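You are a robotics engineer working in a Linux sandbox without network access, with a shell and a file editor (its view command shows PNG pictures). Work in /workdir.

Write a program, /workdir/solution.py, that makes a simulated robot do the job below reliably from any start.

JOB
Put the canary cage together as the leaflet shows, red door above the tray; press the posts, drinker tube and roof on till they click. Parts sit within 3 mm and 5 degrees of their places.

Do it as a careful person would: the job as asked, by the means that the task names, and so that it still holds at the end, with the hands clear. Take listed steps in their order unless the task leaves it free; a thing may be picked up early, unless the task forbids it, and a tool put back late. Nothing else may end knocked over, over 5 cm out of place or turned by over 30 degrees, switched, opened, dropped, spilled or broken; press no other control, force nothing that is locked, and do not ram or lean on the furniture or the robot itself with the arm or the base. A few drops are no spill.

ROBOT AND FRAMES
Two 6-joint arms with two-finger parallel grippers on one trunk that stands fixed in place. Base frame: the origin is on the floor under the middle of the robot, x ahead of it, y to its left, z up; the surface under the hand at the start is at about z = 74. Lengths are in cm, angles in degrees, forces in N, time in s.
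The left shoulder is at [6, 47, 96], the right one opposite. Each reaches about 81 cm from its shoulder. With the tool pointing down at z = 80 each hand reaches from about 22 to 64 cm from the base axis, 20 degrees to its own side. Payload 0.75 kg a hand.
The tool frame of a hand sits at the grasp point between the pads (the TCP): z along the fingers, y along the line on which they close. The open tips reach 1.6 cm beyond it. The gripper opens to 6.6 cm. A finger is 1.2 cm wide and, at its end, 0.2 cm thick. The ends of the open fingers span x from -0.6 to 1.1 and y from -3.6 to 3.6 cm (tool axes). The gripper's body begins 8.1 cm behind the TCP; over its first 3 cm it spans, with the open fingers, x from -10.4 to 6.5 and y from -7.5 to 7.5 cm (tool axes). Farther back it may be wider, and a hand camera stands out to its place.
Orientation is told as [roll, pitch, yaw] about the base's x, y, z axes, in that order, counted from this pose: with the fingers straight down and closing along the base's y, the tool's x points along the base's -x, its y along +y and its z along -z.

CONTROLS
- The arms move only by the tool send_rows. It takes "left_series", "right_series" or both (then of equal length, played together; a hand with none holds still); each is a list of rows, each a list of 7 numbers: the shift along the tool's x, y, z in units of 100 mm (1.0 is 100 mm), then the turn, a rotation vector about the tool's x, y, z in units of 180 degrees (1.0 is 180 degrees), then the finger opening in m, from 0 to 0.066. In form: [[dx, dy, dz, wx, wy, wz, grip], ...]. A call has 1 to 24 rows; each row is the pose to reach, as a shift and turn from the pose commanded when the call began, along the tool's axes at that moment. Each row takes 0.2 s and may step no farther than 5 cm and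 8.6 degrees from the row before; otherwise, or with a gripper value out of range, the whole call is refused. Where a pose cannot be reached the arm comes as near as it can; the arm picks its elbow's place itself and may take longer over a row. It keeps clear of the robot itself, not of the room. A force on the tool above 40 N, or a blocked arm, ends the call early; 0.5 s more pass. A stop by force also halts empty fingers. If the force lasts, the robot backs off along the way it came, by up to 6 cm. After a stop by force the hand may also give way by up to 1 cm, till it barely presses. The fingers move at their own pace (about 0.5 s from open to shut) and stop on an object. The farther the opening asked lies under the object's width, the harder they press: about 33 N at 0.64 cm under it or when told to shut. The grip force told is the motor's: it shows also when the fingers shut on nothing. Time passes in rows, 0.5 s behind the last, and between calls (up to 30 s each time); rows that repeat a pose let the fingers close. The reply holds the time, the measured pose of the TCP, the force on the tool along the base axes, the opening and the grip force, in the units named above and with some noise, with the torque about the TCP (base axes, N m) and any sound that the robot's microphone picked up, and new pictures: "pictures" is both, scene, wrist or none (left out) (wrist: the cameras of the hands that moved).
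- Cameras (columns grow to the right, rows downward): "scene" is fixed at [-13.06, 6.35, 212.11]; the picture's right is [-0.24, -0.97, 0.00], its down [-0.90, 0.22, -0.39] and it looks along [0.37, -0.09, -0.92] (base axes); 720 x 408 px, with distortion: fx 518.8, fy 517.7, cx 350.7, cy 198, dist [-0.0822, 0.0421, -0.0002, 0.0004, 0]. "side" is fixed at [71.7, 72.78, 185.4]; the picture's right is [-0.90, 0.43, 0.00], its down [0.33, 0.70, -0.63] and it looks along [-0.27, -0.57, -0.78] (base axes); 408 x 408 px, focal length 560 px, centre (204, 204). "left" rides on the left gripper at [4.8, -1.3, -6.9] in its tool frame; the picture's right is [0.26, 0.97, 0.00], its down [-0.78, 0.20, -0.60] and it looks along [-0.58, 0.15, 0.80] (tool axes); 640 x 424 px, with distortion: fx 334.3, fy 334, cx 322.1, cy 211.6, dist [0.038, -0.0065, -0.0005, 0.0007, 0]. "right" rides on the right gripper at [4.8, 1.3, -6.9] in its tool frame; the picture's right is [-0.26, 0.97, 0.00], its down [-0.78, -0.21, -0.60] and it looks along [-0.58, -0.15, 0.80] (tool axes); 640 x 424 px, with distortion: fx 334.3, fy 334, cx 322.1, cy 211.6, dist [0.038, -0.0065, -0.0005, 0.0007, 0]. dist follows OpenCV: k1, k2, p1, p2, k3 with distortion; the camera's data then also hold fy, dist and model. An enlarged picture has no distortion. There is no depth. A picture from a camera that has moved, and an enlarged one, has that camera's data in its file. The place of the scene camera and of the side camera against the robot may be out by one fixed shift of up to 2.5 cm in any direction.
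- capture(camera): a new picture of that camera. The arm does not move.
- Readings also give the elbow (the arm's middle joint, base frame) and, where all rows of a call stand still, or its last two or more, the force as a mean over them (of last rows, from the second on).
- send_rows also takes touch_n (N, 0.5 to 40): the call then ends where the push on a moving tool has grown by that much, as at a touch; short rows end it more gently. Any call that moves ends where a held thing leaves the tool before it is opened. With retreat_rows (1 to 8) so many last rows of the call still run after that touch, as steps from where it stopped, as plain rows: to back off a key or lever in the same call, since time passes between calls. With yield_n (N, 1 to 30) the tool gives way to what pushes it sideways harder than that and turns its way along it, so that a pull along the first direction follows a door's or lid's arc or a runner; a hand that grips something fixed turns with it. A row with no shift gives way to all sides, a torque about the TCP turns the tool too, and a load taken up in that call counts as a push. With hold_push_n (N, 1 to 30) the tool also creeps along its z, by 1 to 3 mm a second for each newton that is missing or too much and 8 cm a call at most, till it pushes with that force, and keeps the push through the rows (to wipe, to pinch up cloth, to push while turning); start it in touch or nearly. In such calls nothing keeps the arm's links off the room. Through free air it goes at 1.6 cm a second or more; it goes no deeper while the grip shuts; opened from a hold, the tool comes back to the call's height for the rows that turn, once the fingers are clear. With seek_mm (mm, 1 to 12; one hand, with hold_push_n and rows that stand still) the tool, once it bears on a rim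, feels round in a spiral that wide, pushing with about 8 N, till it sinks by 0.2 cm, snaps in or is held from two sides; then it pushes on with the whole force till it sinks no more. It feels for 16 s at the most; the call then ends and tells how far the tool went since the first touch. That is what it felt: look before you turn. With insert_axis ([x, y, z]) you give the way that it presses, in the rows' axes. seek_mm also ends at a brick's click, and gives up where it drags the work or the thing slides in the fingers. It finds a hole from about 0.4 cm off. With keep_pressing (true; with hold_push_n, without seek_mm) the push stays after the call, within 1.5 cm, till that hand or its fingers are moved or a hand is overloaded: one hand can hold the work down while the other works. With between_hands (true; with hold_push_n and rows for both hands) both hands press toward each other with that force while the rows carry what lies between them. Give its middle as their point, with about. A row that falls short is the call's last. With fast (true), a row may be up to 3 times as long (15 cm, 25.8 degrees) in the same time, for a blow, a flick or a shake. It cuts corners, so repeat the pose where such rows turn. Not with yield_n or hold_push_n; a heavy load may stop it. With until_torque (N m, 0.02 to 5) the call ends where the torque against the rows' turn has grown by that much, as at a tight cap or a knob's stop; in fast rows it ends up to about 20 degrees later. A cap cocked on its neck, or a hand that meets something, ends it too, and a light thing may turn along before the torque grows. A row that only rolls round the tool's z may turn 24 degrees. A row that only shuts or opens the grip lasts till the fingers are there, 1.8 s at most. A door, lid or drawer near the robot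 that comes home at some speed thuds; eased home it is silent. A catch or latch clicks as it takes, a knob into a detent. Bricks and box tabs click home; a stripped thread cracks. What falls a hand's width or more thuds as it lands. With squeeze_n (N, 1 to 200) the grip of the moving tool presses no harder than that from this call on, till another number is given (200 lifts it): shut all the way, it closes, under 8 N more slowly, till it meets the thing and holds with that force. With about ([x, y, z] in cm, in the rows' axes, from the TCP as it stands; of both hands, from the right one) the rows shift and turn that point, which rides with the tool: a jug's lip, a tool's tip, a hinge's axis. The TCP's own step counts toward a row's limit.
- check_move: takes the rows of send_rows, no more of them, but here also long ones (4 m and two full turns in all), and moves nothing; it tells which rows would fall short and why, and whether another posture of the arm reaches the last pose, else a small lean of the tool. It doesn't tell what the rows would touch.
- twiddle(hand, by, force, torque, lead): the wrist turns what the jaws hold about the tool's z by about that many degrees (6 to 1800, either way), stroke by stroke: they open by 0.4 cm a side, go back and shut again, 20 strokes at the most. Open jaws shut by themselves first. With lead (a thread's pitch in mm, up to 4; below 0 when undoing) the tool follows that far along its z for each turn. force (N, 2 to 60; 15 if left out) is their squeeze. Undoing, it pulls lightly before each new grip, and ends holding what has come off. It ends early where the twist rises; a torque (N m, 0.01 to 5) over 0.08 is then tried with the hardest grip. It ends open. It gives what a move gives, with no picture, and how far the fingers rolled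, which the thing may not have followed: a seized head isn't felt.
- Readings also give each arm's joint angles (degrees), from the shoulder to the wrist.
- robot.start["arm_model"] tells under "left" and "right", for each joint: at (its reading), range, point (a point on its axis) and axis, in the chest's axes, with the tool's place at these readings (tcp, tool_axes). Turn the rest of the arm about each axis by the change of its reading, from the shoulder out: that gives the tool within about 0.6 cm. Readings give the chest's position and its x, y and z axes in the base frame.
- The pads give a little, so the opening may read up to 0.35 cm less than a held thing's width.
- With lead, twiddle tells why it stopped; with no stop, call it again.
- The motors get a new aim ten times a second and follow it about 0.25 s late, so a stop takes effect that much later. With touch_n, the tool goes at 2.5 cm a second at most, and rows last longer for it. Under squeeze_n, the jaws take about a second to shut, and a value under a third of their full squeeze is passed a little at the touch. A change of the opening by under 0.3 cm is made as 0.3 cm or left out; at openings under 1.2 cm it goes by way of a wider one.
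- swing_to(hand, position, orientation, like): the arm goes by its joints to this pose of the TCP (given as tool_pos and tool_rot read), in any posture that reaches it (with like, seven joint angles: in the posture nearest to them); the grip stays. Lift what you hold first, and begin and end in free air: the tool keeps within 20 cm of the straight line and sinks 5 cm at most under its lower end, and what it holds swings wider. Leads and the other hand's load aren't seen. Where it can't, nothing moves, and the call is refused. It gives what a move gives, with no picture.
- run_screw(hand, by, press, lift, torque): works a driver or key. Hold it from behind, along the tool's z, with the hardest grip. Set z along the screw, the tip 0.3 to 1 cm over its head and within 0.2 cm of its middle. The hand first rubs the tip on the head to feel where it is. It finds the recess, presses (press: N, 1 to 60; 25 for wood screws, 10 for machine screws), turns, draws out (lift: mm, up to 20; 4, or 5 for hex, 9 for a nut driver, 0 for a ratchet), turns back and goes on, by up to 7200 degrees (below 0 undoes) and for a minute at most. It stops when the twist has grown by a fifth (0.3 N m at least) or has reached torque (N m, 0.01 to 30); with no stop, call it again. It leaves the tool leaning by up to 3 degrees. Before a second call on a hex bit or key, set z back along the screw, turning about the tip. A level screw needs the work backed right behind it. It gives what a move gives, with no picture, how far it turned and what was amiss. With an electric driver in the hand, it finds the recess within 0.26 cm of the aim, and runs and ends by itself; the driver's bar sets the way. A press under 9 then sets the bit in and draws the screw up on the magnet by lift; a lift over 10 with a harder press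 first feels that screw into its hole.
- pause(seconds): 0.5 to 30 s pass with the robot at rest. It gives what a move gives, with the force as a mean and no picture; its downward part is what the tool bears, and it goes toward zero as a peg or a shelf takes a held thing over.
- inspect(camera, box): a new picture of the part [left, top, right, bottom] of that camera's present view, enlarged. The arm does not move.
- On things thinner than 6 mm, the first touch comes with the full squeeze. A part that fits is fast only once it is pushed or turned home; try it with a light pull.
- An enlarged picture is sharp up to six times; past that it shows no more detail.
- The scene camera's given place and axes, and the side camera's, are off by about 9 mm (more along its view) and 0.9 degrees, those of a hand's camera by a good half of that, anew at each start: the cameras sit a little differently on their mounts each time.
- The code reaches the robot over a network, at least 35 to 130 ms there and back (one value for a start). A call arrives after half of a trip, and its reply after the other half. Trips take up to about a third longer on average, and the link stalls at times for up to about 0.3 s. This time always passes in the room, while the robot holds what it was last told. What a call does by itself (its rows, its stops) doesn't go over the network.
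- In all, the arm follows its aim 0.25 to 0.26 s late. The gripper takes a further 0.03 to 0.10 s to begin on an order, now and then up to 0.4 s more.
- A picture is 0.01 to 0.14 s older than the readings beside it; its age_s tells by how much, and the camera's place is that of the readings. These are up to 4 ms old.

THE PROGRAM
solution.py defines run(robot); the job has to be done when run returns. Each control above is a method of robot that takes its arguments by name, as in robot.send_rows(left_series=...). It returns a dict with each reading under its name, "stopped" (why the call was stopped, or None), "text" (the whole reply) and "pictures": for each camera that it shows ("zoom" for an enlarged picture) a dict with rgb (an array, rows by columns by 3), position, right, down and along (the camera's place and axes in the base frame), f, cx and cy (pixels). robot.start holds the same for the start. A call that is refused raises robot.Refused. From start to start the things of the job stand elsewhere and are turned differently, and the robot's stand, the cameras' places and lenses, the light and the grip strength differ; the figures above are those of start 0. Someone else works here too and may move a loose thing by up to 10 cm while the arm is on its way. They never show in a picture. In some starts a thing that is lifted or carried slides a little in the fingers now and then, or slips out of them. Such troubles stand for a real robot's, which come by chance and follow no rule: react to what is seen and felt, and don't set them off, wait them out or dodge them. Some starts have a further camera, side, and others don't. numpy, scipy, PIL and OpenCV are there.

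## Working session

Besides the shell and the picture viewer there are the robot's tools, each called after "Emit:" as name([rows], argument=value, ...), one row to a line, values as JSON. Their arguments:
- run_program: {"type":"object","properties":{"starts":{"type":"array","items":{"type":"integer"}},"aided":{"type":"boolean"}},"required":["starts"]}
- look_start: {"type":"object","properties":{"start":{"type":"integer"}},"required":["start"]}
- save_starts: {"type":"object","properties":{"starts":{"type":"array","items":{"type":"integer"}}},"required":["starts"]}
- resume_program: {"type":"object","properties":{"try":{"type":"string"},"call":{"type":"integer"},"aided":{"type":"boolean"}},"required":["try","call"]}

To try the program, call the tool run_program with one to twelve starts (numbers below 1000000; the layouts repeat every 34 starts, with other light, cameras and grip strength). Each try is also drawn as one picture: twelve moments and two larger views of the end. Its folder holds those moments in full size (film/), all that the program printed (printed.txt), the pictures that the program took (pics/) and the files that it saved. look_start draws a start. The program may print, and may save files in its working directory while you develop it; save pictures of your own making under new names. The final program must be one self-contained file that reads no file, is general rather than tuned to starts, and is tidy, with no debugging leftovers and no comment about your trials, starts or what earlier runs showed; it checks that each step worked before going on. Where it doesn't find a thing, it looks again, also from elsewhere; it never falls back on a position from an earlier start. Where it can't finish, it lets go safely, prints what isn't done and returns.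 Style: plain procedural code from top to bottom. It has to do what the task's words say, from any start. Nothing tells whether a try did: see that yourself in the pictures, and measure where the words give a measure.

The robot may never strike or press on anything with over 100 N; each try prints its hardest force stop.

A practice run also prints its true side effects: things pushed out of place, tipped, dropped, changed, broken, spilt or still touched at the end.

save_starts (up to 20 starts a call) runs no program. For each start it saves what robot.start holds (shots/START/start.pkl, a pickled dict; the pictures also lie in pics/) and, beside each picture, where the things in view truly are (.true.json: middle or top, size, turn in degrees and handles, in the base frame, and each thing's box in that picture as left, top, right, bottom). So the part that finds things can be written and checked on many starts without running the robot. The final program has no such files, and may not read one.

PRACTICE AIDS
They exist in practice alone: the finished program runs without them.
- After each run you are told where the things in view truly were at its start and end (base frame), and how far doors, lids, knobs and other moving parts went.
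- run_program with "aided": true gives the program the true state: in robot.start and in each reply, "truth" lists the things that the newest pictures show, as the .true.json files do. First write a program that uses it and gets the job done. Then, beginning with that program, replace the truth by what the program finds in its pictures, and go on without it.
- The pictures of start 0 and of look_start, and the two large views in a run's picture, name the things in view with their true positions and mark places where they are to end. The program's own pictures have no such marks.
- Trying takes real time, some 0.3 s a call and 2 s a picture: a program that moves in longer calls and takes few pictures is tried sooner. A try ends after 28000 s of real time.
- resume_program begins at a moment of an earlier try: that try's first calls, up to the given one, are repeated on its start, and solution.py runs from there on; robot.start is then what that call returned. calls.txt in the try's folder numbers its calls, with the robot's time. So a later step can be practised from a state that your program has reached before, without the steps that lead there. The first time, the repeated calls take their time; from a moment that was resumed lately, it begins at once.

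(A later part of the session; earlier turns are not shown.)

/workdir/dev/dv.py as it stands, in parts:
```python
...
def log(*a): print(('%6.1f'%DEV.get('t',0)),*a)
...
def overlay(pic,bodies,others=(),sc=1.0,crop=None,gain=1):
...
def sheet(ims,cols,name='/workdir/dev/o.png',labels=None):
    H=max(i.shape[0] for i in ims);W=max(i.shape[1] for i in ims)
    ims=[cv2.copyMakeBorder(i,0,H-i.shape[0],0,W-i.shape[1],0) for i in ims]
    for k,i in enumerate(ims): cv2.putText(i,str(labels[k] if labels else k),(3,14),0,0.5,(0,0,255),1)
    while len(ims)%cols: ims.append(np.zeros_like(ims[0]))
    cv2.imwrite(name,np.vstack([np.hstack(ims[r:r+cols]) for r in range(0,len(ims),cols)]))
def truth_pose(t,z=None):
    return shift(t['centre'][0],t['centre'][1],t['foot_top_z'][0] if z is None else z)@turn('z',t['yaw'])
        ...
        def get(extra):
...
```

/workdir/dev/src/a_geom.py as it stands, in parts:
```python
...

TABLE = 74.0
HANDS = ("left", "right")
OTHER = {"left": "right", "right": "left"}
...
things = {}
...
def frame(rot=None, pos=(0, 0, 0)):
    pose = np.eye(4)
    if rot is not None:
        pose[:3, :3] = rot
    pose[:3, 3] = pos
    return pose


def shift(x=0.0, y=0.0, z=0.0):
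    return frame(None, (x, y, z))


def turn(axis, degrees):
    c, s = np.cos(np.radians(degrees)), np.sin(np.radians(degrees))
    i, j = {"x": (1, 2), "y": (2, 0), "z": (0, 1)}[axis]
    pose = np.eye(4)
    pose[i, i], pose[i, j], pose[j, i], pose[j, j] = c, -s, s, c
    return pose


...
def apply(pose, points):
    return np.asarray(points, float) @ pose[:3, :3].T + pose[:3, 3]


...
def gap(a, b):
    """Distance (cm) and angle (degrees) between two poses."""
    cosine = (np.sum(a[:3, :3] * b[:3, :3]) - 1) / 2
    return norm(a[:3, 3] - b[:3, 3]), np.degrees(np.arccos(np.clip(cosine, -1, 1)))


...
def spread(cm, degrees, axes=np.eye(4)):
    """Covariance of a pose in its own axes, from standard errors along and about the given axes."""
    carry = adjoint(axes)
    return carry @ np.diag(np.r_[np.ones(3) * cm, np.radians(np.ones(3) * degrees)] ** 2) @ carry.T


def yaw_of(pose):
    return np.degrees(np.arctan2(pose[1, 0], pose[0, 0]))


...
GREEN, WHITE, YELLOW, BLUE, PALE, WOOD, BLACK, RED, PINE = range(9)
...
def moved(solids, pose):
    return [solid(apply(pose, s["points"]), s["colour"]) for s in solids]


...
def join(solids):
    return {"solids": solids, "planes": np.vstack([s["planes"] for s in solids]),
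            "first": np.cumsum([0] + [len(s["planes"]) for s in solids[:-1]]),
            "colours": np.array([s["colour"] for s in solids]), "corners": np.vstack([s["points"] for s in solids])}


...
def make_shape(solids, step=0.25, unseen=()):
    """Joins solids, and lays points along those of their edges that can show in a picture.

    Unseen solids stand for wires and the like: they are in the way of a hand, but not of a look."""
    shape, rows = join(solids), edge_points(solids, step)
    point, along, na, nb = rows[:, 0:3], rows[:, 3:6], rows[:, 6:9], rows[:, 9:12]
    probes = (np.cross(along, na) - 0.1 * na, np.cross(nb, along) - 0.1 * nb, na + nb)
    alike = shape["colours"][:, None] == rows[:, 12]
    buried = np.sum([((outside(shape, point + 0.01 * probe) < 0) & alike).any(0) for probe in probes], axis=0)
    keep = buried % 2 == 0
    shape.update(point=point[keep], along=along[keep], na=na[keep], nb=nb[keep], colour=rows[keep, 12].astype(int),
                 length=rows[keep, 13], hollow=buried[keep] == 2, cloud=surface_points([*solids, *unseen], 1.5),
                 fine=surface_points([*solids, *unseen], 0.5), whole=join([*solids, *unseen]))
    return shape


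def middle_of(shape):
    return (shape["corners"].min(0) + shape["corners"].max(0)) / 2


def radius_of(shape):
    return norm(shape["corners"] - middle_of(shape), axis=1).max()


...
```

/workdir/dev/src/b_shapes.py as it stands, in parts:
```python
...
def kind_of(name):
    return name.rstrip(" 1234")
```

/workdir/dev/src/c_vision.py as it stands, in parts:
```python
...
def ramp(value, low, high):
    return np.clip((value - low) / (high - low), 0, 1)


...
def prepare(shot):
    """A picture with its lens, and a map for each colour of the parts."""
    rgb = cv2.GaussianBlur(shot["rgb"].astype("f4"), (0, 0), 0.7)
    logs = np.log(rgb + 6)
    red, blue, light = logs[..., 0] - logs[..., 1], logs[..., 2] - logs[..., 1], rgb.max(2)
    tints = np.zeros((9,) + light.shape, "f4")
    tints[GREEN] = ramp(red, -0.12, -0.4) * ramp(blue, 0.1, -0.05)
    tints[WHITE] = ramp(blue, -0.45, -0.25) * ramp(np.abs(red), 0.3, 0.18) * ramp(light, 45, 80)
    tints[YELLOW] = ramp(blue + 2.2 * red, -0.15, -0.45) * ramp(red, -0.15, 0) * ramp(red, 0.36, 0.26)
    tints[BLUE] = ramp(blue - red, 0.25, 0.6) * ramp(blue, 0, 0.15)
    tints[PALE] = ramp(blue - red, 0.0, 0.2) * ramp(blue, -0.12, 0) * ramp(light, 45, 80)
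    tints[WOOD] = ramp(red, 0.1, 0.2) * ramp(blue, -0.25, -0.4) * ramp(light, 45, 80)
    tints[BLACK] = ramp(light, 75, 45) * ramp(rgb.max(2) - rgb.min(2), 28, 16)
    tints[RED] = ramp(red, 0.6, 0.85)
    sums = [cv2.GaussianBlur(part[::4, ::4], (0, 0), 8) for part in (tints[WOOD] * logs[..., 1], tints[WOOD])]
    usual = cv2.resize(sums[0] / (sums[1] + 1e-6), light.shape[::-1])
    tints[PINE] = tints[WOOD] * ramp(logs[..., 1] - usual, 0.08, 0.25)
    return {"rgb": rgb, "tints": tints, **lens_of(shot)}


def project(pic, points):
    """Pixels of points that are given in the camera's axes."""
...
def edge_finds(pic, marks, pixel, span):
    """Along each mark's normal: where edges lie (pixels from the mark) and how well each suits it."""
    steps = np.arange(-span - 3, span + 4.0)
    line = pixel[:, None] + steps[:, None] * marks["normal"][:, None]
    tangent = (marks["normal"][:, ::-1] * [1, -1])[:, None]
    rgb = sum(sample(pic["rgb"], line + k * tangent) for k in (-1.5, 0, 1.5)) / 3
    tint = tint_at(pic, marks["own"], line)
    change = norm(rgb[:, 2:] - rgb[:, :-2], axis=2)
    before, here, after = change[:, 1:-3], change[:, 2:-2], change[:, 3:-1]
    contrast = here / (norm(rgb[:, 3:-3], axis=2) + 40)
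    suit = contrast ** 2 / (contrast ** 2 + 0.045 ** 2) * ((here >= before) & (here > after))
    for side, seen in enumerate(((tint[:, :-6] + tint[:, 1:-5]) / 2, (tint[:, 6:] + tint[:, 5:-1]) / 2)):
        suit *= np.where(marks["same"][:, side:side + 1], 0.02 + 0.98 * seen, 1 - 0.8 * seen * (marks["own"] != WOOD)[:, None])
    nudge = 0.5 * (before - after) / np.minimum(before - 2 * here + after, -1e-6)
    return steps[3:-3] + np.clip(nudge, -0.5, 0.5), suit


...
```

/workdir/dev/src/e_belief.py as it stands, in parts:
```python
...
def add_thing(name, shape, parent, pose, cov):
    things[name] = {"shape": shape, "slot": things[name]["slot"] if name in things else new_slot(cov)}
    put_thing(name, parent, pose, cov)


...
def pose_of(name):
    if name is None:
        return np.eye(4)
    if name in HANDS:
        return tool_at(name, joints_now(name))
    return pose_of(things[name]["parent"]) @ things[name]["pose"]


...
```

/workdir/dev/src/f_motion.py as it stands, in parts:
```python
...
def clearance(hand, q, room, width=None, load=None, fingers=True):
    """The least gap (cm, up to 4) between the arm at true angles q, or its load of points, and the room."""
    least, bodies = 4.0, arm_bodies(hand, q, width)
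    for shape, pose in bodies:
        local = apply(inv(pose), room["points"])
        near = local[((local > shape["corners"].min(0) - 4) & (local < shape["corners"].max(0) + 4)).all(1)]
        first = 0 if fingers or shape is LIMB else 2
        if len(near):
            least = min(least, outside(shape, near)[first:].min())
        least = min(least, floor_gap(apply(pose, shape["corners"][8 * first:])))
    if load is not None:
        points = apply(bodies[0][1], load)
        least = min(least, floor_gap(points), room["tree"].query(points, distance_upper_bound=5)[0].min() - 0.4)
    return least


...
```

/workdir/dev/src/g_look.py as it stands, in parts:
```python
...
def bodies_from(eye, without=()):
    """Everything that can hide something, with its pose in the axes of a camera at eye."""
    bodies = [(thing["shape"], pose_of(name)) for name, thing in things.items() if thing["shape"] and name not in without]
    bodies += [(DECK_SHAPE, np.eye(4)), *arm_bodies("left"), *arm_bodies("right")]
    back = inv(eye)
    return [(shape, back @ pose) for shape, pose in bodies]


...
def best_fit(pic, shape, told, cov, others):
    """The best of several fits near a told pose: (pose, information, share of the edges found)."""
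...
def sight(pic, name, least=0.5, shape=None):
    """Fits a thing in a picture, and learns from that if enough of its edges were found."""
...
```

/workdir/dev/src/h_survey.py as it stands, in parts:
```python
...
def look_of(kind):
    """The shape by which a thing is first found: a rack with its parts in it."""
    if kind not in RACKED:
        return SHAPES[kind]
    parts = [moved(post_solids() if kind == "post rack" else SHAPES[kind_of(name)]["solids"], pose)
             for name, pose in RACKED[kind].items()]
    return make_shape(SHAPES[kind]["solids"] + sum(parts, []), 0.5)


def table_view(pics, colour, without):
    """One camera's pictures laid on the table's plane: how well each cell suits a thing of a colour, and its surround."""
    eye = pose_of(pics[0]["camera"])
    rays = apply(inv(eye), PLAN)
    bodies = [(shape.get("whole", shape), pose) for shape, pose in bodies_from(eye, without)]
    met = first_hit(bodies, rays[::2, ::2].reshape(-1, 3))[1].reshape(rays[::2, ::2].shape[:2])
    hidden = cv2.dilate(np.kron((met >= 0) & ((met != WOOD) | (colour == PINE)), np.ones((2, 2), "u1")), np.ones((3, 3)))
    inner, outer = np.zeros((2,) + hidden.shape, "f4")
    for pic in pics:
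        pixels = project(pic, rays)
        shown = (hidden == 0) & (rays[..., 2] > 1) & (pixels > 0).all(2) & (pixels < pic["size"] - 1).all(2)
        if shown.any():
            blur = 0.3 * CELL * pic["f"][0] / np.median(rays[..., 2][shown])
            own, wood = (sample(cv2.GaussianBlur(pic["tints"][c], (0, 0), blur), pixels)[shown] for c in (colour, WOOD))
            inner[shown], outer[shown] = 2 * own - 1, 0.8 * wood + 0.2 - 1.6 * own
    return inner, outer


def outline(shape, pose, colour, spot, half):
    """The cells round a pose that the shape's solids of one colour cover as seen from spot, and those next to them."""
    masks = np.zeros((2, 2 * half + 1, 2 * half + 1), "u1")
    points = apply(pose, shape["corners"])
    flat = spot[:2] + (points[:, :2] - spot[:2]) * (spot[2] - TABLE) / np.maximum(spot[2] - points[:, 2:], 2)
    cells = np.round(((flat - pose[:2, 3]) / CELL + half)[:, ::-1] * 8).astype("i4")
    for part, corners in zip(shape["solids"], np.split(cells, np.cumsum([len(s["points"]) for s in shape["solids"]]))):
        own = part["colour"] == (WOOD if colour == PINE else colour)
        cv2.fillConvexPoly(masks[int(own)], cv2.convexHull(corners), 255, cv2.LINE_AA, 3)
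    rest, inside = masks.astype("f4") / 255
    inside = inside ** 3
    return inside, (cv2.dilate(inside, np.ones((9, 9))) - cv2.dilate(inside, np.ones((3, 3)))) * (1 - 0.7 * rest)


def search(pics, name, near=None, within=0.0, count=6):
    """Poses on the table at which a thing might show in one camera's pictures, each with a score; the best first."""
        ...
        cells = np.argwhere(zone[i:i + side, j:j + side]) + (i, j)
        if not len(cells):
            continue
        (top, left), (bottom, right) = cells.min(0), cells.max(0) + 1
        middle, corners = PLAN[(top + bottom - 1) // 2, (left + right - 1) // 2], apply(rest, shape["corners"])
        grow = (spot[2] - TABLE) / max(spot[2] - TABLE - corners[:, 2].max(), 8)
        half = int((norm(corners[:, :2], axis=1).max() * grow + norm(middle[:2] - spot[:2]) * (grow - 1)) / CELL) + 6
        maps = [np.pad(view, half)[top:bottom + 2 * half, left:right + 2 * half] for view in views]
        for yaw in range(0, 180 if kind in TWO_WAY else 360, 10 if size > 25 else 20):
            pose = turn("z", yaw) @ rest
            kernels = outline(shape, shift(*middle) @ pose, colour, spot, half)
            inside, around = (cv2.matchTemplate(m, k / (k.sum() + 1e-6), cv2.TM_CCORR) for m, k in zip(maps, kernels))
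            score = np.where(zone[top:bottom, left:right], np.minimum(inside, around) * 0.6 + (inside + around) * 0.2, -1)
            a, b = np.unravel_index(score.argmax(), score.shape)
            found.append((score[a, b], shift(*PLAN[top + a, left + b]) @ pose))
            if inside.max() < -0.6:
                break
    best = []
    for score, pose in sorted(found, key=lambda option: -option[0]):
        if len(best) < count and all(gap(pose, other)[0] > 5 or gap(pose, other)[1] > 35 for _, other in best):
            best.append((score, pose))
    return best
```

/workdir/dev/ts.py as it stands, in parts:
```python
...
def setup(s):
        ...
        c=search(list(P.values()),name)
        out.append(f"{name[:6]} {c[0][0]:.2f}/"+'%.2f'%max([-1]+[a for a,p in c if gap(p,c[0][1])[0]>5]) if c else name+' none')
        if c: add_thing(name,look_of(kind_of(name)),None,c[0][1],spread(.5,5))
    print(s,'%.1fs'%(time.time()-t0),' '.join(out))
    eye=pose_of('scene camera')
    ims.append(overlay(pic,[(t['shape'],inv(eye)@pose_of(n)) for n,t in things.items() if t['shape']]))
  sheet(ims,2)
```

View /workdir/dev/o.png

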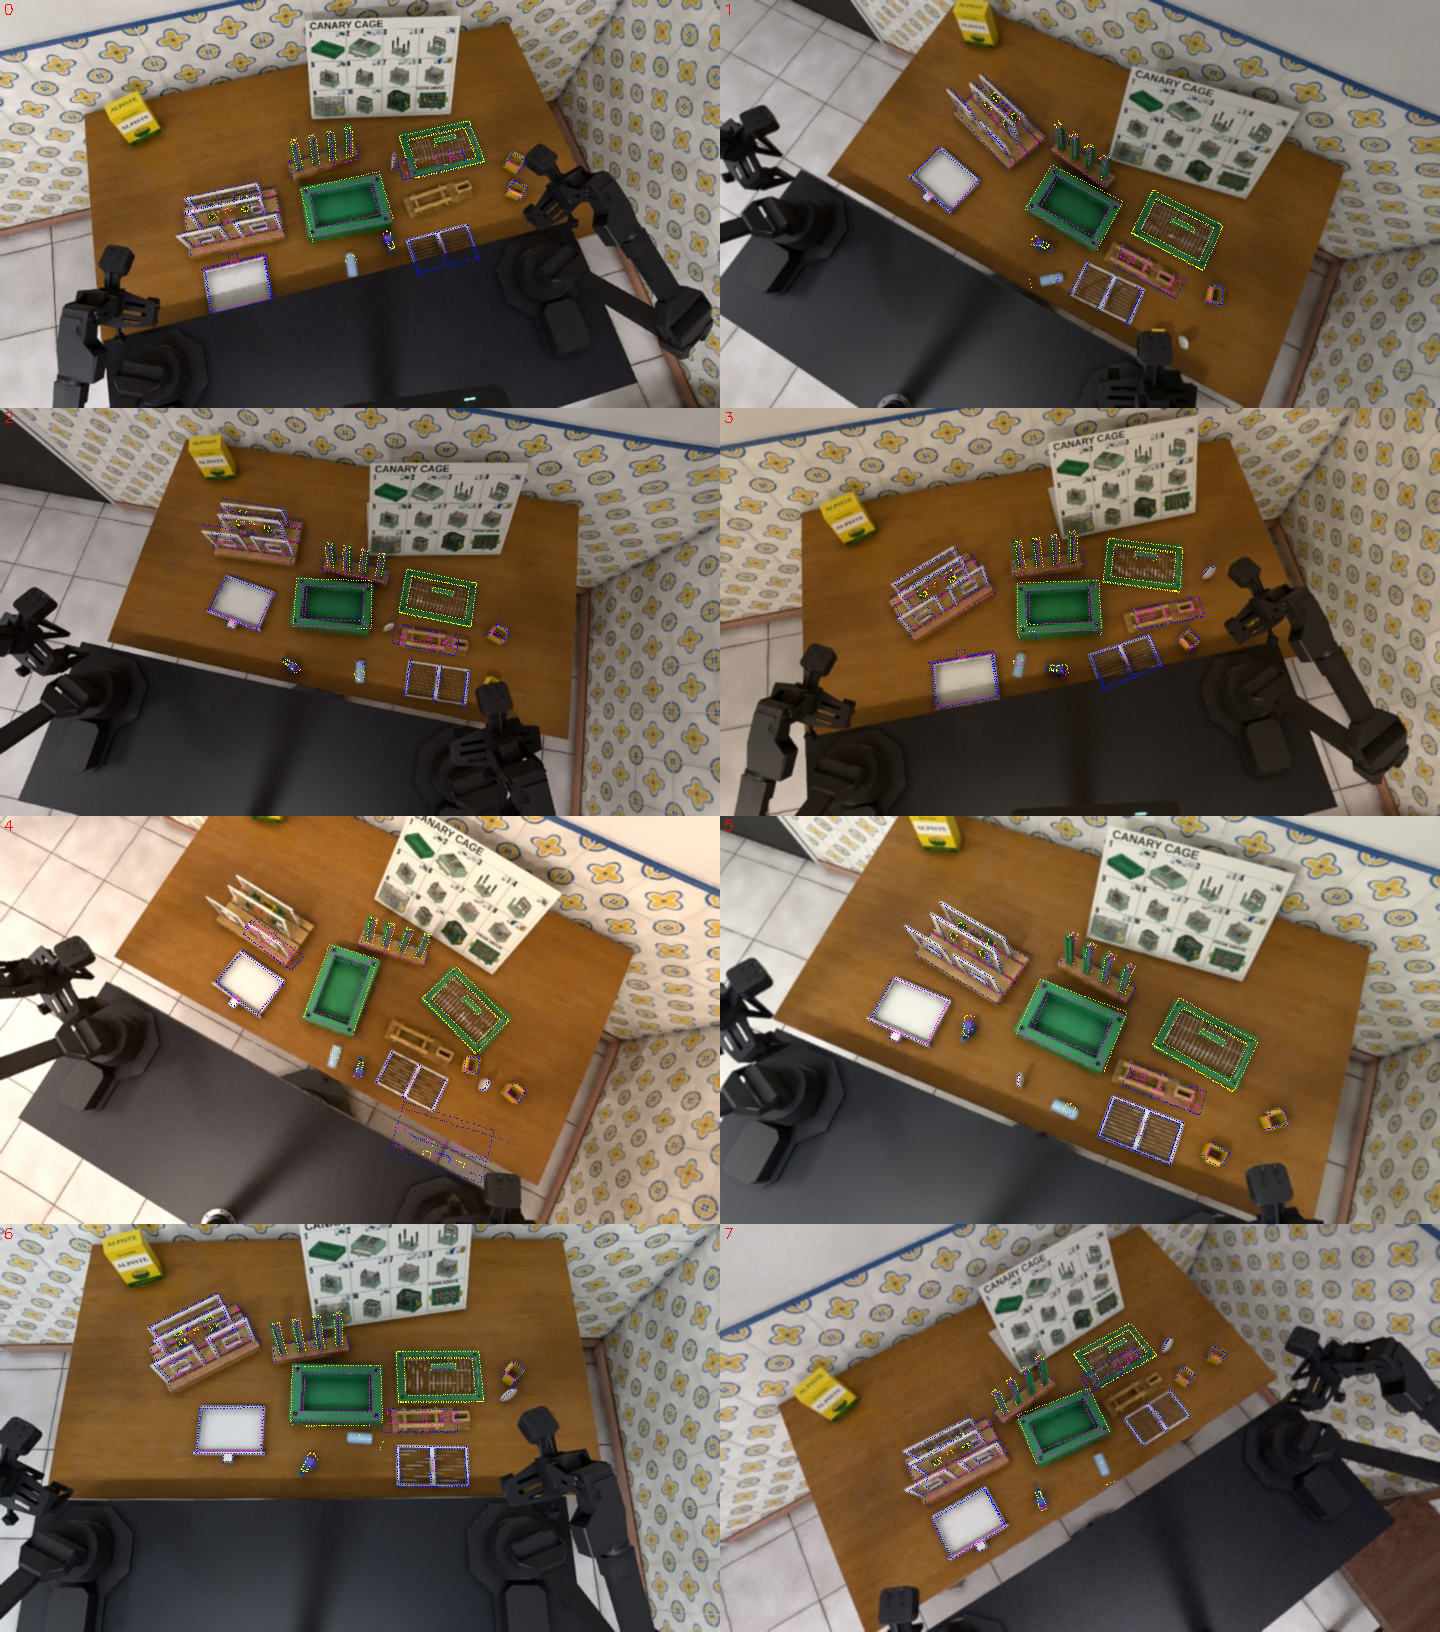

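```bash
cd /workdir/dev; python - <<'E'
p='src/h_survey.py';s=open(p).read()
s=s.replace('''    inner, outer = np.zeros((2,) + hidden.shape, "f4")
''','''    inner, outer = np.full(hidden.shape, -0.3, "f4"), np.full(hidden.shape, 0.2, "f4")
''')
s=s.replace('''    points = apply(pose, shape["corners"])
    flat''','''    solids, points = shape["whole"]["solids"], apply(pose, shape["whole"]["corners"])
    flat''')
s=s.replace('''    for part, corners in zip(shape["solids"], np.split(cells, np.cumsum([len(s["points"]) for s in shape["solids"]]))):
        own = part["colour"] == (WOOD if colour == PINE else colour)
        cv2.fillConvexPoly(masks[int(own)], cv2.convexHull(corners), 255, cv2.LINE_AA, 3)
''','''    first = 0
    for k, part in enumerate(solids):
        own = part["points"][:, 2].max() > 0.6 if colour == PINE else part["colour"] == colour and k < len(shape["solids"])
        corners, first = cells[first:first + len(part["points"])], first + len(part["points"])
        cv2.fillConvexPoly(masks[int(own)], cv2.convexHull(corners), 255, cv2.LINE_AA, 3)
''')
s=s.replace('''    return make_shape(SHAPES[kind]["solids"] + sum(parts, []), 0.5)''','''    unseen = [moved(SHAPES[kind_of(name)]["unseen"], pose) for name, pose in RACKED[kind].items()]
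    return make_shape(SHAPES[kind]["solids"] + sum(parts, []), 0.5, sum(unseen, []))''')
s=s.replace("10 if size > 25 else 20","6 if kind == \"panel rack\" else 10 if size > 25 else 20")
s+='''

def likeliest(pic, name, candidates):
    """Fits each candidate pose in a picture. Gives the fit with most to show for it, and its share of edges found."""
    eye, shape = pose_of(pic["camera"]), look_of(kind_of(name))
    others, fits = bodies_from(eye, [name, *RACKED.get(name, ())]), [(-np.inf, None, 0.0)]
    for _, pose in candidates:
        upright = frame(pose[:3, :3].T, middle_of(shape))
        cov = spread((0.5, 0.5, 0.3), (1, 1, 5 if radius_of(shape) > 5 else 12), upright)
        found, _, share, length = best_fit(pic, shape, inv(eye) @ pose, cov, others)
        fits.append(((share - 0.3) * np.sqrt(length), eye @ found, share))
    return max(fits, key=lambda fit: fit[0])[1:]
'''
open(p,'w').write(s)
p='src/a_geom.py';s=open(p).read()
s=s.replace('''whole=join([*solids, *unseen]))''','''whole=join([*solids, *unseen]), unseen=list(unseen))''')
open(p,'w').write(s)
s=open('ts.py').read()
s=s[:s.index("        out.append(")]+'''        tried=[];txt=''
        for sc,p in c:
            if any(gap(p,q)[0]<6 for q in tried): continue
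            tried.append(p);eye=pose_of('scene camera')
            z=min([v for k,v in P.items() if k!='scene'] or [pic],key=lambda v:np.abs(project(v,apply(inv(eye),p[:3,3]))/v['size']-.5).max())
            f,sh=likeliest(z,name,[x for x in c if gap(x[1],p)[0]<6]);txt+=' %.2f,%.2f'%(sc,sh)
            if sh>0.3: add_thing(name,look_of(kind_of(name)),None,f,spread(.5,5));break
        out.append(name[:4].upper()+txt)
'''+s[s.index("    print(s,"):]
s=s.replace("    ims.append(overlay(pic,[(t['shape'],inv(eye)@pose_of(n)) for n,t in things.items() if t['shape']]))","    ims.append(overlay(pic,[(t['shape'],inv(eye)@pose_of(n)) for n,t in things.items() if t['shape']],sc=1.4,crop=(100,60,660,380)))")
open('ts.py','w').write(s)
E
python -m cProfile -o p.prof ts.py 0 1 3 4 6 7; python -c "
import pstats;pstats.Stats('p.prof').sort_stats('tottime').print_stats(8)" | tail -12 | cut -c1-150
```

```text
0 30.6s BASE 0.90,0.79 ROOF 0.63,0.73 POST 0.61,0.67 TRAY 0.72,0.83 PANE 0.50,0.52 GRIL 0.21,0.78 FEED 0.64,0.76 FEED 0.25,0.86 FOOT 0.57,0.71 TUBE 0.72,0.66 PERC 0.32,0.58 CUTT 0.59,0.51
1 28.3s BASE 0.79,0.80 ROOF 0.60,0.83 POST 0.58,0.66 TRAY 0.90,0.75 PANE 0.51,0.55 GRIL 0.53,0.85 FEED 0.59,0.56 FEED -0.13,0.14 FOOT 0.46,0.57 TUBE 0.59,0.88 PERC 0.44,0.50 CUTT 0.66,0.79
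3 26.8s BASE 0.92,0.86 ROOF 0.51,0.77 POST 0.49,0.82 TRAY 0.69,0.85 PANE 0.36,0.69 GRIL 0.18,0.84 FEED 0.36,0.50 FEED -0.35,0.12 -0.39,0.22 FOOT 0.41,0.62 TUBE 0.46,0.39 PERC 0.32,0.57 CUTT 0.78,0.84
4 22.3s BASE 0.93,0.60 ROOF 0.47,0.65 POST 0.49,0.63 TRAY 0.93,0.60 PANE 0.38,0.40 GRIL 0.47,0.79 FEED 0.25,0.44 FEED 0.21,0.40 FOOT 0.47,0.71 TUBE 0.35,0.30 PERC 0.40,0.55 CUTT 0.79,0.73
6 27.8s BASE 0.90,0.89 ROOF 0.66,0.76 POST 0.61,0.81 TRAY 0.96,0.83 PANE 0.58,0.54 GRIL 0.59,0.85 FEED 0.76,0.81 FEED -0.10,0.17 FOOT 0.53,0.64 TUBE 0.55,0.90 PERC 0.25,0.52 CUTT 0.89,0.86
7 36.8s BASE 0.84,0.87 ROOF 0.53,0.73 POST 0.52,0.69 TRAY 0.96,0.81 PANE 0.58,0.45 GRIL 0.70,0.82 FEED 0.79,0.80 FEED 0.77,0.78 FOOT 0.51,0.73 TUBE 0.60,0.00 0.59,0.57 PERC 0.35,0.51 CUTT 0.89,0.77

   ncalls  tottime  percall  cumtime  percall filename:lineno(function)
    74192   83.634    0.001   83.634    0.001 {matchTemplate}
   841166   13.460    0.000   13.460    0.000 {method 'reduce' of 'numpy.ufunc' objects}
    37096   13.237    0.000   25.504    0.001 /workdir/dev/src/h_survey.py:56(outline)
     9639    7.377    0.001    7.377    0.001 {method 'reduceat' of 'numpy.ufunc' objects}
       72    5.846    0.081  132.858    1.845 /workdir/dev/src/h_survey.py:72(search)
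     4791    3.537    0.001   11.085    0.002 /workdir/dev/src/a_geom.py:200(cast)
     3135    3.506    0.001   23.057    0.007 /workdir/dev/src/c_vision.py:60(first_hit)
  1233720    3.265    0.000    3.265    0.000 {fillConvexPoly}
```

View /workdir/dev/o.png

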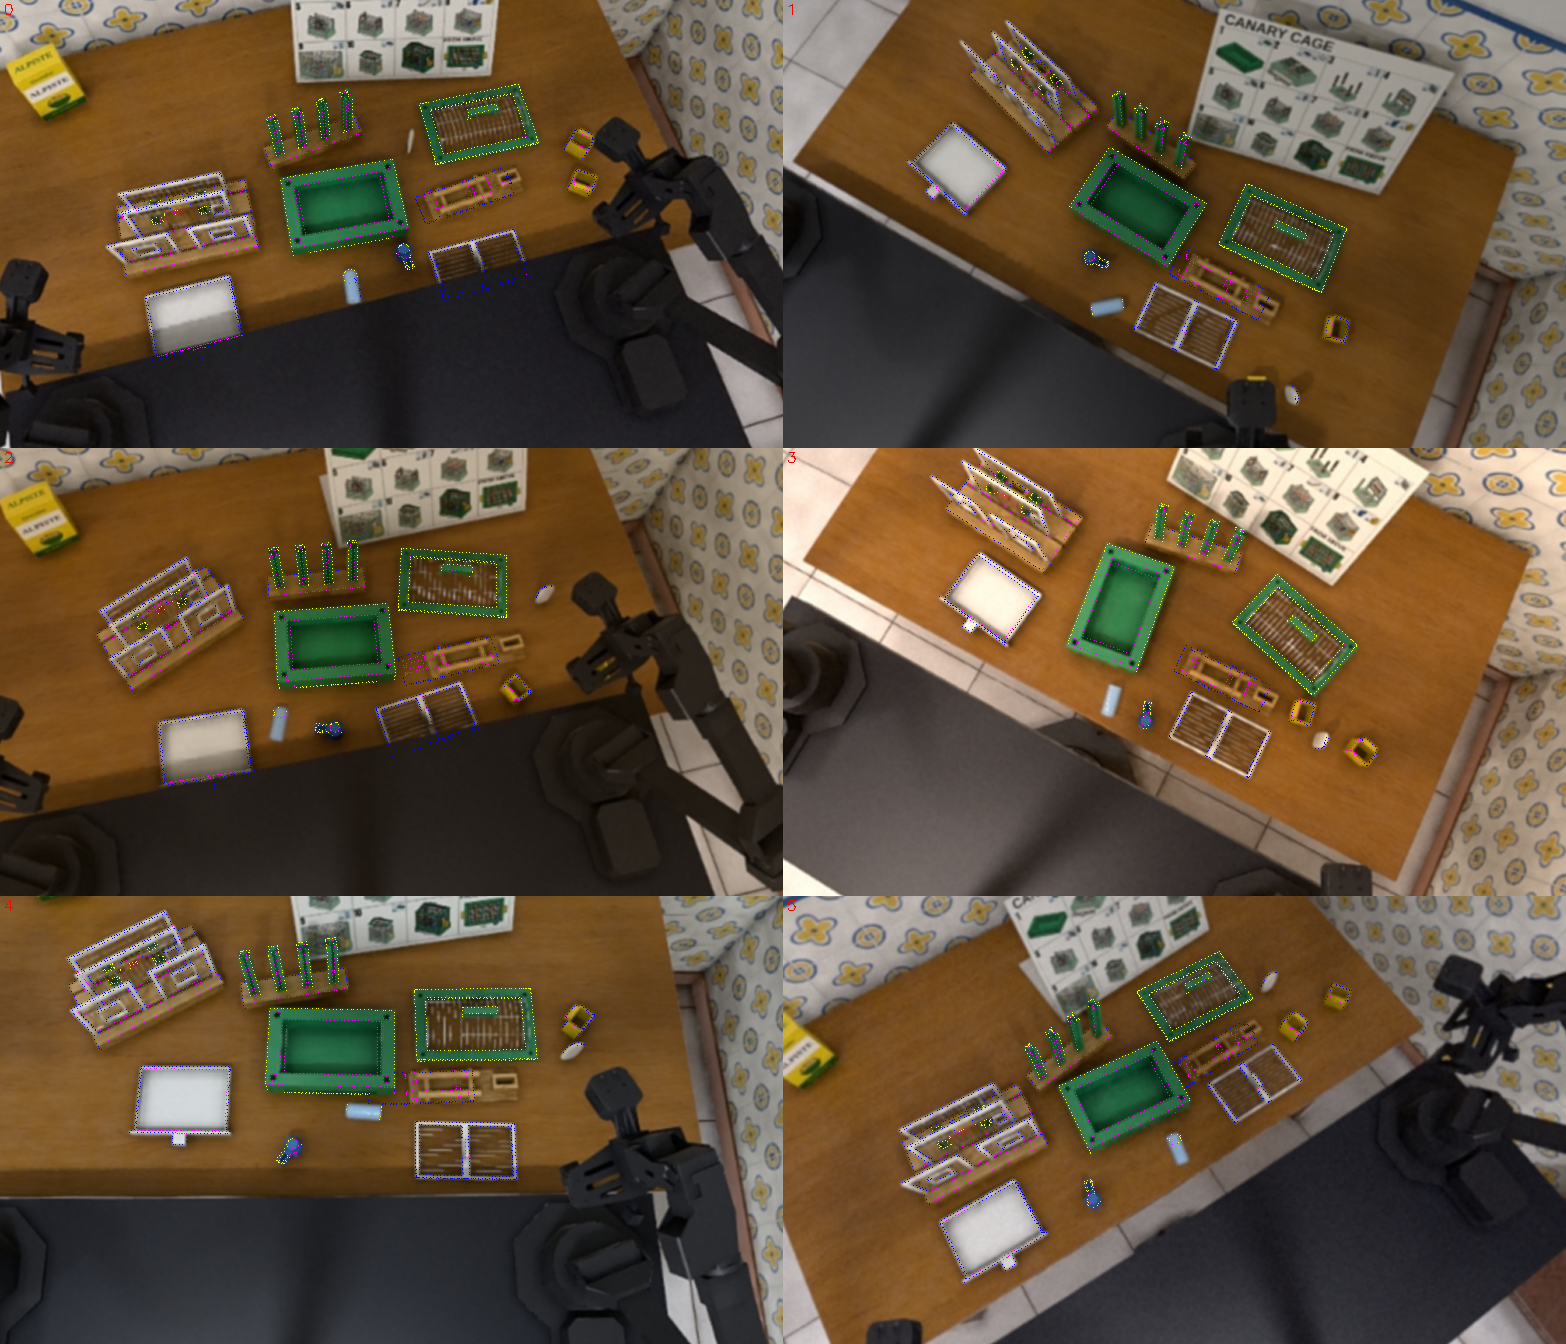

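```bash
cd /workdir/dev; cat > t.py <<'E'
from ts import *
ims=[]
for s in(0,3,6):
    P,tr=setup(s);pic=P['half0'];eye=pose_of('scene camera')
    b=[t for t in tr if t['name']=='cage base'][0];add_thing('base',SHAPES['base'],None,truth_pose(b),spread(.05,.3));sight(pic,'base');eye=pose_of('scene camera')
    ps=[t for t in tr if t['name']=='perch'];c=np.mean([p['centre'] for p in ps],0)
    pose=shift(c[0],c[1],74)@turn('z',ps[0]['yaw']);u=project(pic,apply(inv(eye)@pose,(0,-2,0))).astype(int)
    cr=(u[0]-100,u[1]-60,u[0]+100,u[1]+60)
    ims.append(overlay(pic,[(look_of('perch rack'),inv(eye)@pose)],sc=3,crop=cr))
    ims.append(cv2.resize(np.dstack([pic['tints'][PINE]*255]*3).astype('u1')[cr[1]:cr[3],cr[0]:cr[2]],None,fx=3,fy=3))
    print([(round(a,2),p[:2,3].round(1),round(yaw_of(p))) for a,p in search(list(P.values()),'perch rack')],c,ps[0]['yaw'])
sheet(ims,2)
E
python t.py | grep -v sight
```

```text
[(np.float32(0.29), array([ 35.1, -26.5]), 10), (np.float32(0.2), array([ 36. , -36.7]), 180), (np.float32(0.17), array([38.9, 28.7]), -10), (np.float32(0.17), array([38. , 15.7]), 180), (np.float32(0.14), array([38. , 23.3]), 180), (np.float32(0.02), array([53.5,  4.3]), 10)] [ 35.7  -29.05  75.8 ] 5.0
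[(np.float32(0.31), array([ 33.6, -28.8]), 0), (np.float32(0.27), array([ 33.6, -39.5]), 180), (np.float32(0.15), array([47.1, 25. ]), 20), (np.float32(0.14), array([43.9, 32.2]), 20), (np.float32(0.14), array([52.6, 13.2]), -150), (np.float32(0.13), array([49. , 21.2]), -150)] [ 33.8  -31.75  75.8 ] 2.0
[(np.float32(0.24), array([ 38.8, -24.8]), 0), (np.float32(0.23), array([ 38.8, -36.3]), 180), (np.float32(0.0), array([ 40.1, -18.9]), -10), (np.float32(-0.0), array([53.1, 31.4]), 20), (np.float32(-0.01), array([57. , 23.2]), -150), (np.float32(-0.03), array([ 38.8, -26.7]), 180)] [ 39.1  -29.25  75.8 ] 1.0
```

View /workdir/dev/o.png

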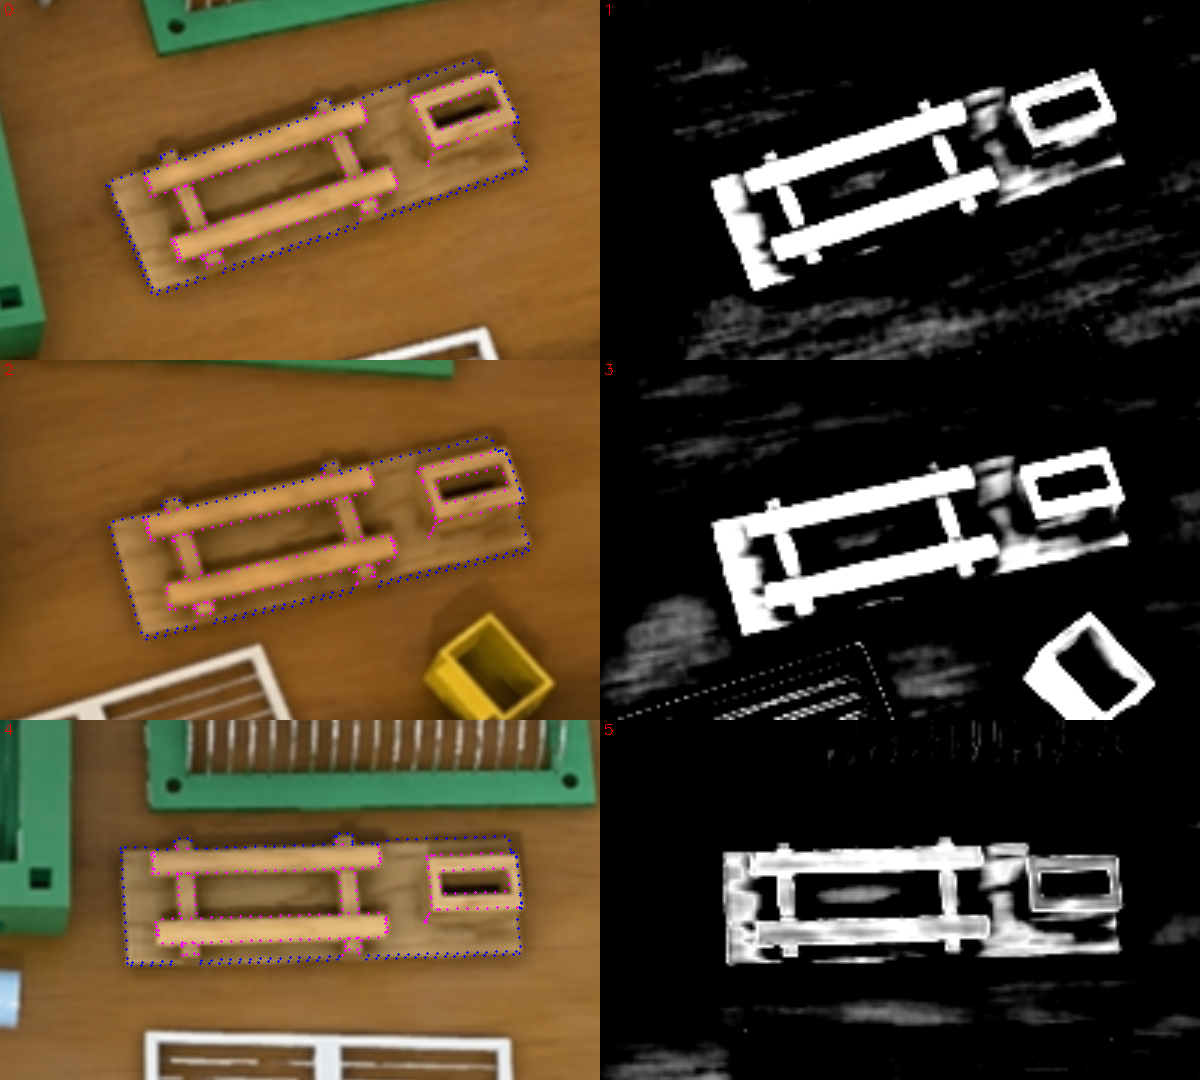

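```bash
cd /workdir/dev; cat > t.py <<'E'
from ts import *
ims=[]
for s in(0,3,6,4,10,11):
    P,tr=setup(s);pic=P['half0'];logs=np.log(pic['rgb']+6);red=logs[...,0]-logs[...,1];W=pic['tints'][WOOD]
    us=lambda v:cv2.resize(cv2.GaussianBlur((W*v)[::4,::4],(0,0),10)/(cv2.GaussianBlur(W[::4,::4],(0,0),10)+1e-6),red.shape[::-1])
    d=us(red)-red;l=logs[...,1]-us(logs[...,1])
    a=ramp(d+.15*l,0.02,0.06)*ramp(red,.06,.14)
    ims.append(np.dstack([a*255]*3).astype('u1')[40:340,:560])
sheet(ims,3)
E
python t.py | grep -v sight
```

```text
(no output)
```

View /workdir/dev/o.png

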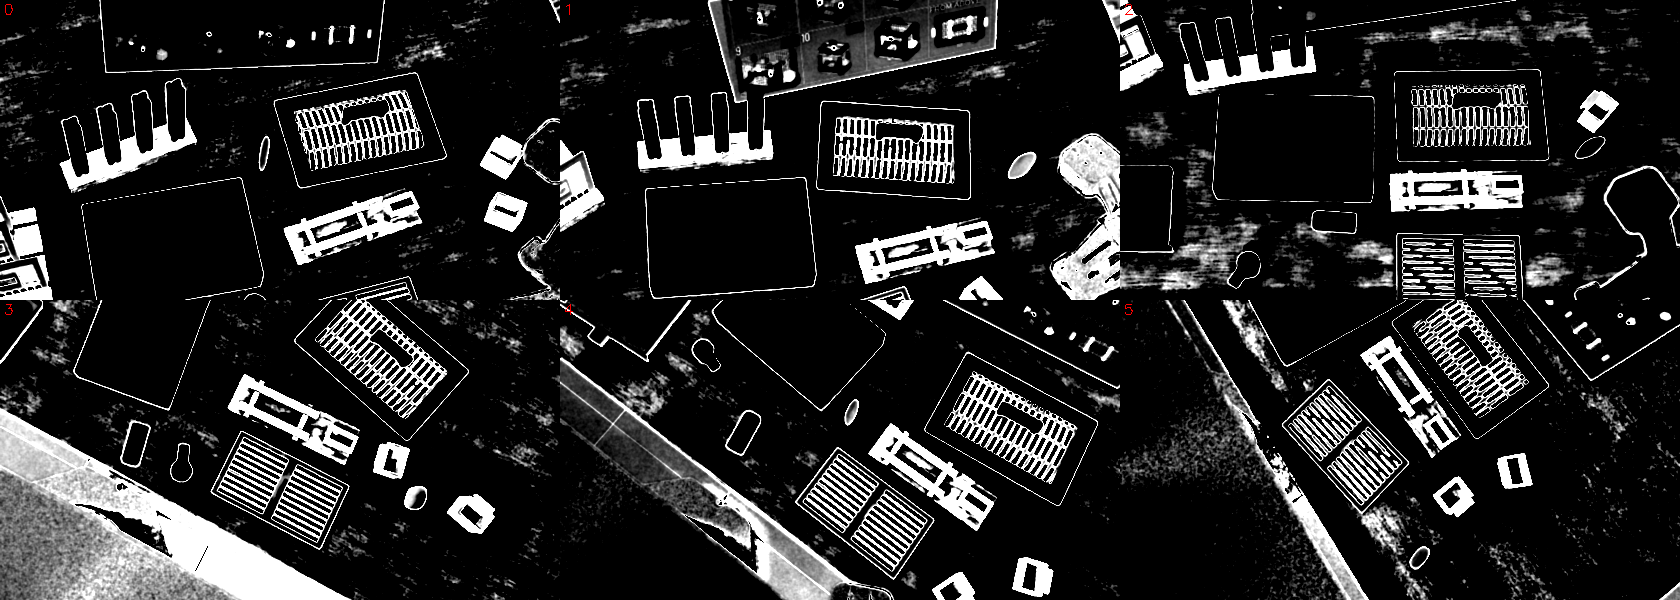

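```bash
cd /workdir/dev; python - <<'E'
p='src/c_vision.py';s=open(p).read()
a=s.index("    sums = [cv2");b=s.index('    return {"rgb": rgb, "tints"')
s=s[:a]+'''    paler = 0.15 * logs[..., 1] - red
    sums = [cv2.GaussianBlur(part[::4, ::4], (0, 0), 10) for part in (tints[WOOD] * paler, tints[WOOD])]
    tints[PINE] = tints[WOOD] * ramp(paler - cv2.resize(sums[0] / (sums[1] + 1e-6), light.shape[::-1]), 0.02, 0.06)
'''+s[b:]
s=s.replace("tints[WOOD] = ramp(red, 0.1, 0.2) * ramp(blue, -0.25, -0.4)","tints[WOOD] = ramp(red, 0.06, 0.14) * ramp(blue, -0.2, -0.35)")
s=s.replace("tints[PALE] = ramp(blue - red, 0.0, 0.2) * ramp(blue, -0.12, 0) * ramp(light, 45, 80)","tints[PALE] = np.maximum(ramp(blue - red, -0.05, 0.15) * ramp(blue, -0.15, -0.03) * ramp(light, 45, 80), 0.55 * tints[WHITE])")
s=s.replace("0.02 + 0.98 * seen,","np.minimum(0.02 + 1.4 * seen, 1),")
open(p,'w').write(s)
p='src/h_survey.py';s=open(p).read()
s=s.replace('''own = part["points"][:, 2].max() > 0.6 if colour == PINE else part["colour"] == colour and k < len(shape["solids"])''','''own = part["colour"] == (WOOD if colour == PINE else colour) and k < len(shape["solids"])''')
s=s.replace('''            inside, around = (cv2.matchTemplate(m, k / (k.sum() + 1e-6), cv2.TM_CCORR) for m, k in zip(maps, kernels))
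''','''            inside = cv2.matchTemplate(maps[0], kernels[0] / (kernels[0].sum() + 1e-6), cv2.TM_CCORR)
            if inside.max() < -0.5:
                break
            if inside.max() < 0:
                continue
            around = cv2.matchTemplate(maps[1], kernels[1] / (kernels[1].sum() + 1e-6), cv2.TM_CCORR)
''').replace('''            if inside.max() < -0.6:
                break
''','')
open(p,'w').write(s)
p='src/a_geom.py';s=open(p).read()
s=s.replace('TABLE = 74.0\n','cv2.setNumThreads(1)\n\nTABLE = 74.0\n')
open(p,'w').write(s)
E
(python ts.py 6 7 8 9 10 11 > o1.txt &  python ts.py 0 1 2 3 4 5; wait; cat o1.txt)
```

```text
0 23.5s BASE 0.90,0.79 ROOF 0.64,0.74 POST 0.61,0.69 TRAY 0.72,0.86 PANE 0.50,0.58 GRIL 0.21,0.79 FEED 0.64,0.78 FEED 0.25,0.89 FOOT 0.57,0.75 TUBE 0.74,0.00 0.72,0.58 PERC 0.41,0.64 CUTT 0.59,0.55
1 17.8s BASE 0.79,0.81 ROOF 0.60,0.84 POST 0.58,0.71 TRAY 0.90,0.80 PANE 0.21,0.25 0.13,0.35 GRIL 0.53,0.85 FEED 0.59,0.59 FEED FOOT 0.46,0.58 TUBE 0.73,0.93 PERC 0.43,0.47 CUTT 0.70,0.60
2 16.5s BASE 0.78,0.88 ROOF 0.62,0.79 POST 0.55,0.75 TRAY 0.92,0.75 PANE 0.45,0.61 GRIL 0.33,0.89 FEED 0.55,0.72 FEED FOOT 0.46,0.83 TUBE 0.78,0.74 PERC 0.43,0.67 CUTT 0.74,0.87
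3 22.2s BASE 0.92,0.86 ROOF 0.51,0.80 POST 0.49,0.84 TRAY 0.69,0.90 PANE 0.15,0.10 0.09,0.07 0.09,0.07 GRIL 0.19,0.17 0.19,0.85 FEED 0.36,0.56 FEED FOOT 0.41,0.67 TUBE 0.61,0.00 0.61,0.61 PERC 0.42,0.51 CUTT 0.78,0.85
4 23.2s BASE 0.93,0.70 ROOF 0.47,0.68 POST 0.49,0.64 TRAY 0.93,0.62 PANE 0.21,0.11 0.19,0.18 0.19,0.07 0.18,0.10 GRIL 0.48,0.79 FEED 0.25,0.53 FEED 0.21,0.48 FOOT 0.47,0.78 TUBE 0.64,0.44 PERC 0.40,0.37 CUTT 0.79,0.72
5 24.6s BASE 0.89,0.89 ROOF 0.53,0.78 POST 0.51,0.77 TRAY 0.94,0.75 PANE 0.55,0.54 GRIL 0.70,0.82 FEED 0.74,0.76 FEED 0.53,0.67 FOOT 0.45,0.61 TUBE 0.77,0.83 PERC 0.38,0.52 CUTT 0.80,0.83
6 25.3s BASE 0.90,0.89 ROOF 0.66,0.77 POST 0.61,0.85 TRAY 0.96,0.84 PANE 0.59,0.61 GRIL 0.60,0.85 FEED 0.76,0.84 FEED FOOT 0.53,0.69 TUBE 0.68,0.41 PERC 0.47,0.69 CUTT 0.89,0.88
7 22.9s BASE 0.84,0.87 ROOF 0.53,0.74 POST 0.52,0.72 TRAY 0.96,0.82 PANE 0.58,0.52 GRIL 0.70,0.82 FEED 0.79,0.82 FEED 0.77,0.80 FOOT 0.51,0.76 TUBE 0.78,0.54 PERC 0.22,0.80 CUTT 0.89,0.77
8 21.6s BASE 0.87,0.83 ROOF 0.54,0.78 POST 0.35,0.57 TRAY 0.95,0.83 PANE 0.11,0.09 0.11,0.07 0.10,0.06 0.10,0.10 GRIL 0.53,0.90 FEED 0.71,0.80 FEED 0.53,0.64 FOOT 0.44,0.65 TUBE 0.64,0.01 0.62,0.91 PERC 0.38,0.38 CUTT 0.82,0.84
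9 21.3s BASE 0.84,0.93 ROOF 0.60,0.84 POST 0.34,0.85 TRAY 0.89,0.80 PANE 0.47,0.62 GRIL 0.38,0.92 FEED 0.47,0.75 FEED 0.40,0.75 FOOT 0.47,0.65 TUBE 0.72,0.97 PERC 0.18,0.46 CUTT 0.81,0.86
10 25.8s BASE 0.72,0.84 ROOF 0.57,0.82 POST 0.47,0.66 TRAY 0.88,0.73 PANE 0.33,0.53 GRIL 0.59,0.82 FEED 0.44,0.63 FEED 0.43,0.60 FOOT 0.51,0.69 TUBE 0.74,0.77 PERC 0.44,0.48 CUTT 0.68,0.82
11 26.0s BASE 0.81,0.90 ROOF 0.58,0.84 POST 0.41,0.68 TRAY 0.85,0.73 PANE 0.16,0.38 GRIL 0.57,0.86 FEED 0.50,0.59 FEED 0.40,0.69 FOOT 0.32,0.67 TUBE 0.63,0.65 PERC 0.36,0.32 CUTT 0.66,0.63
```

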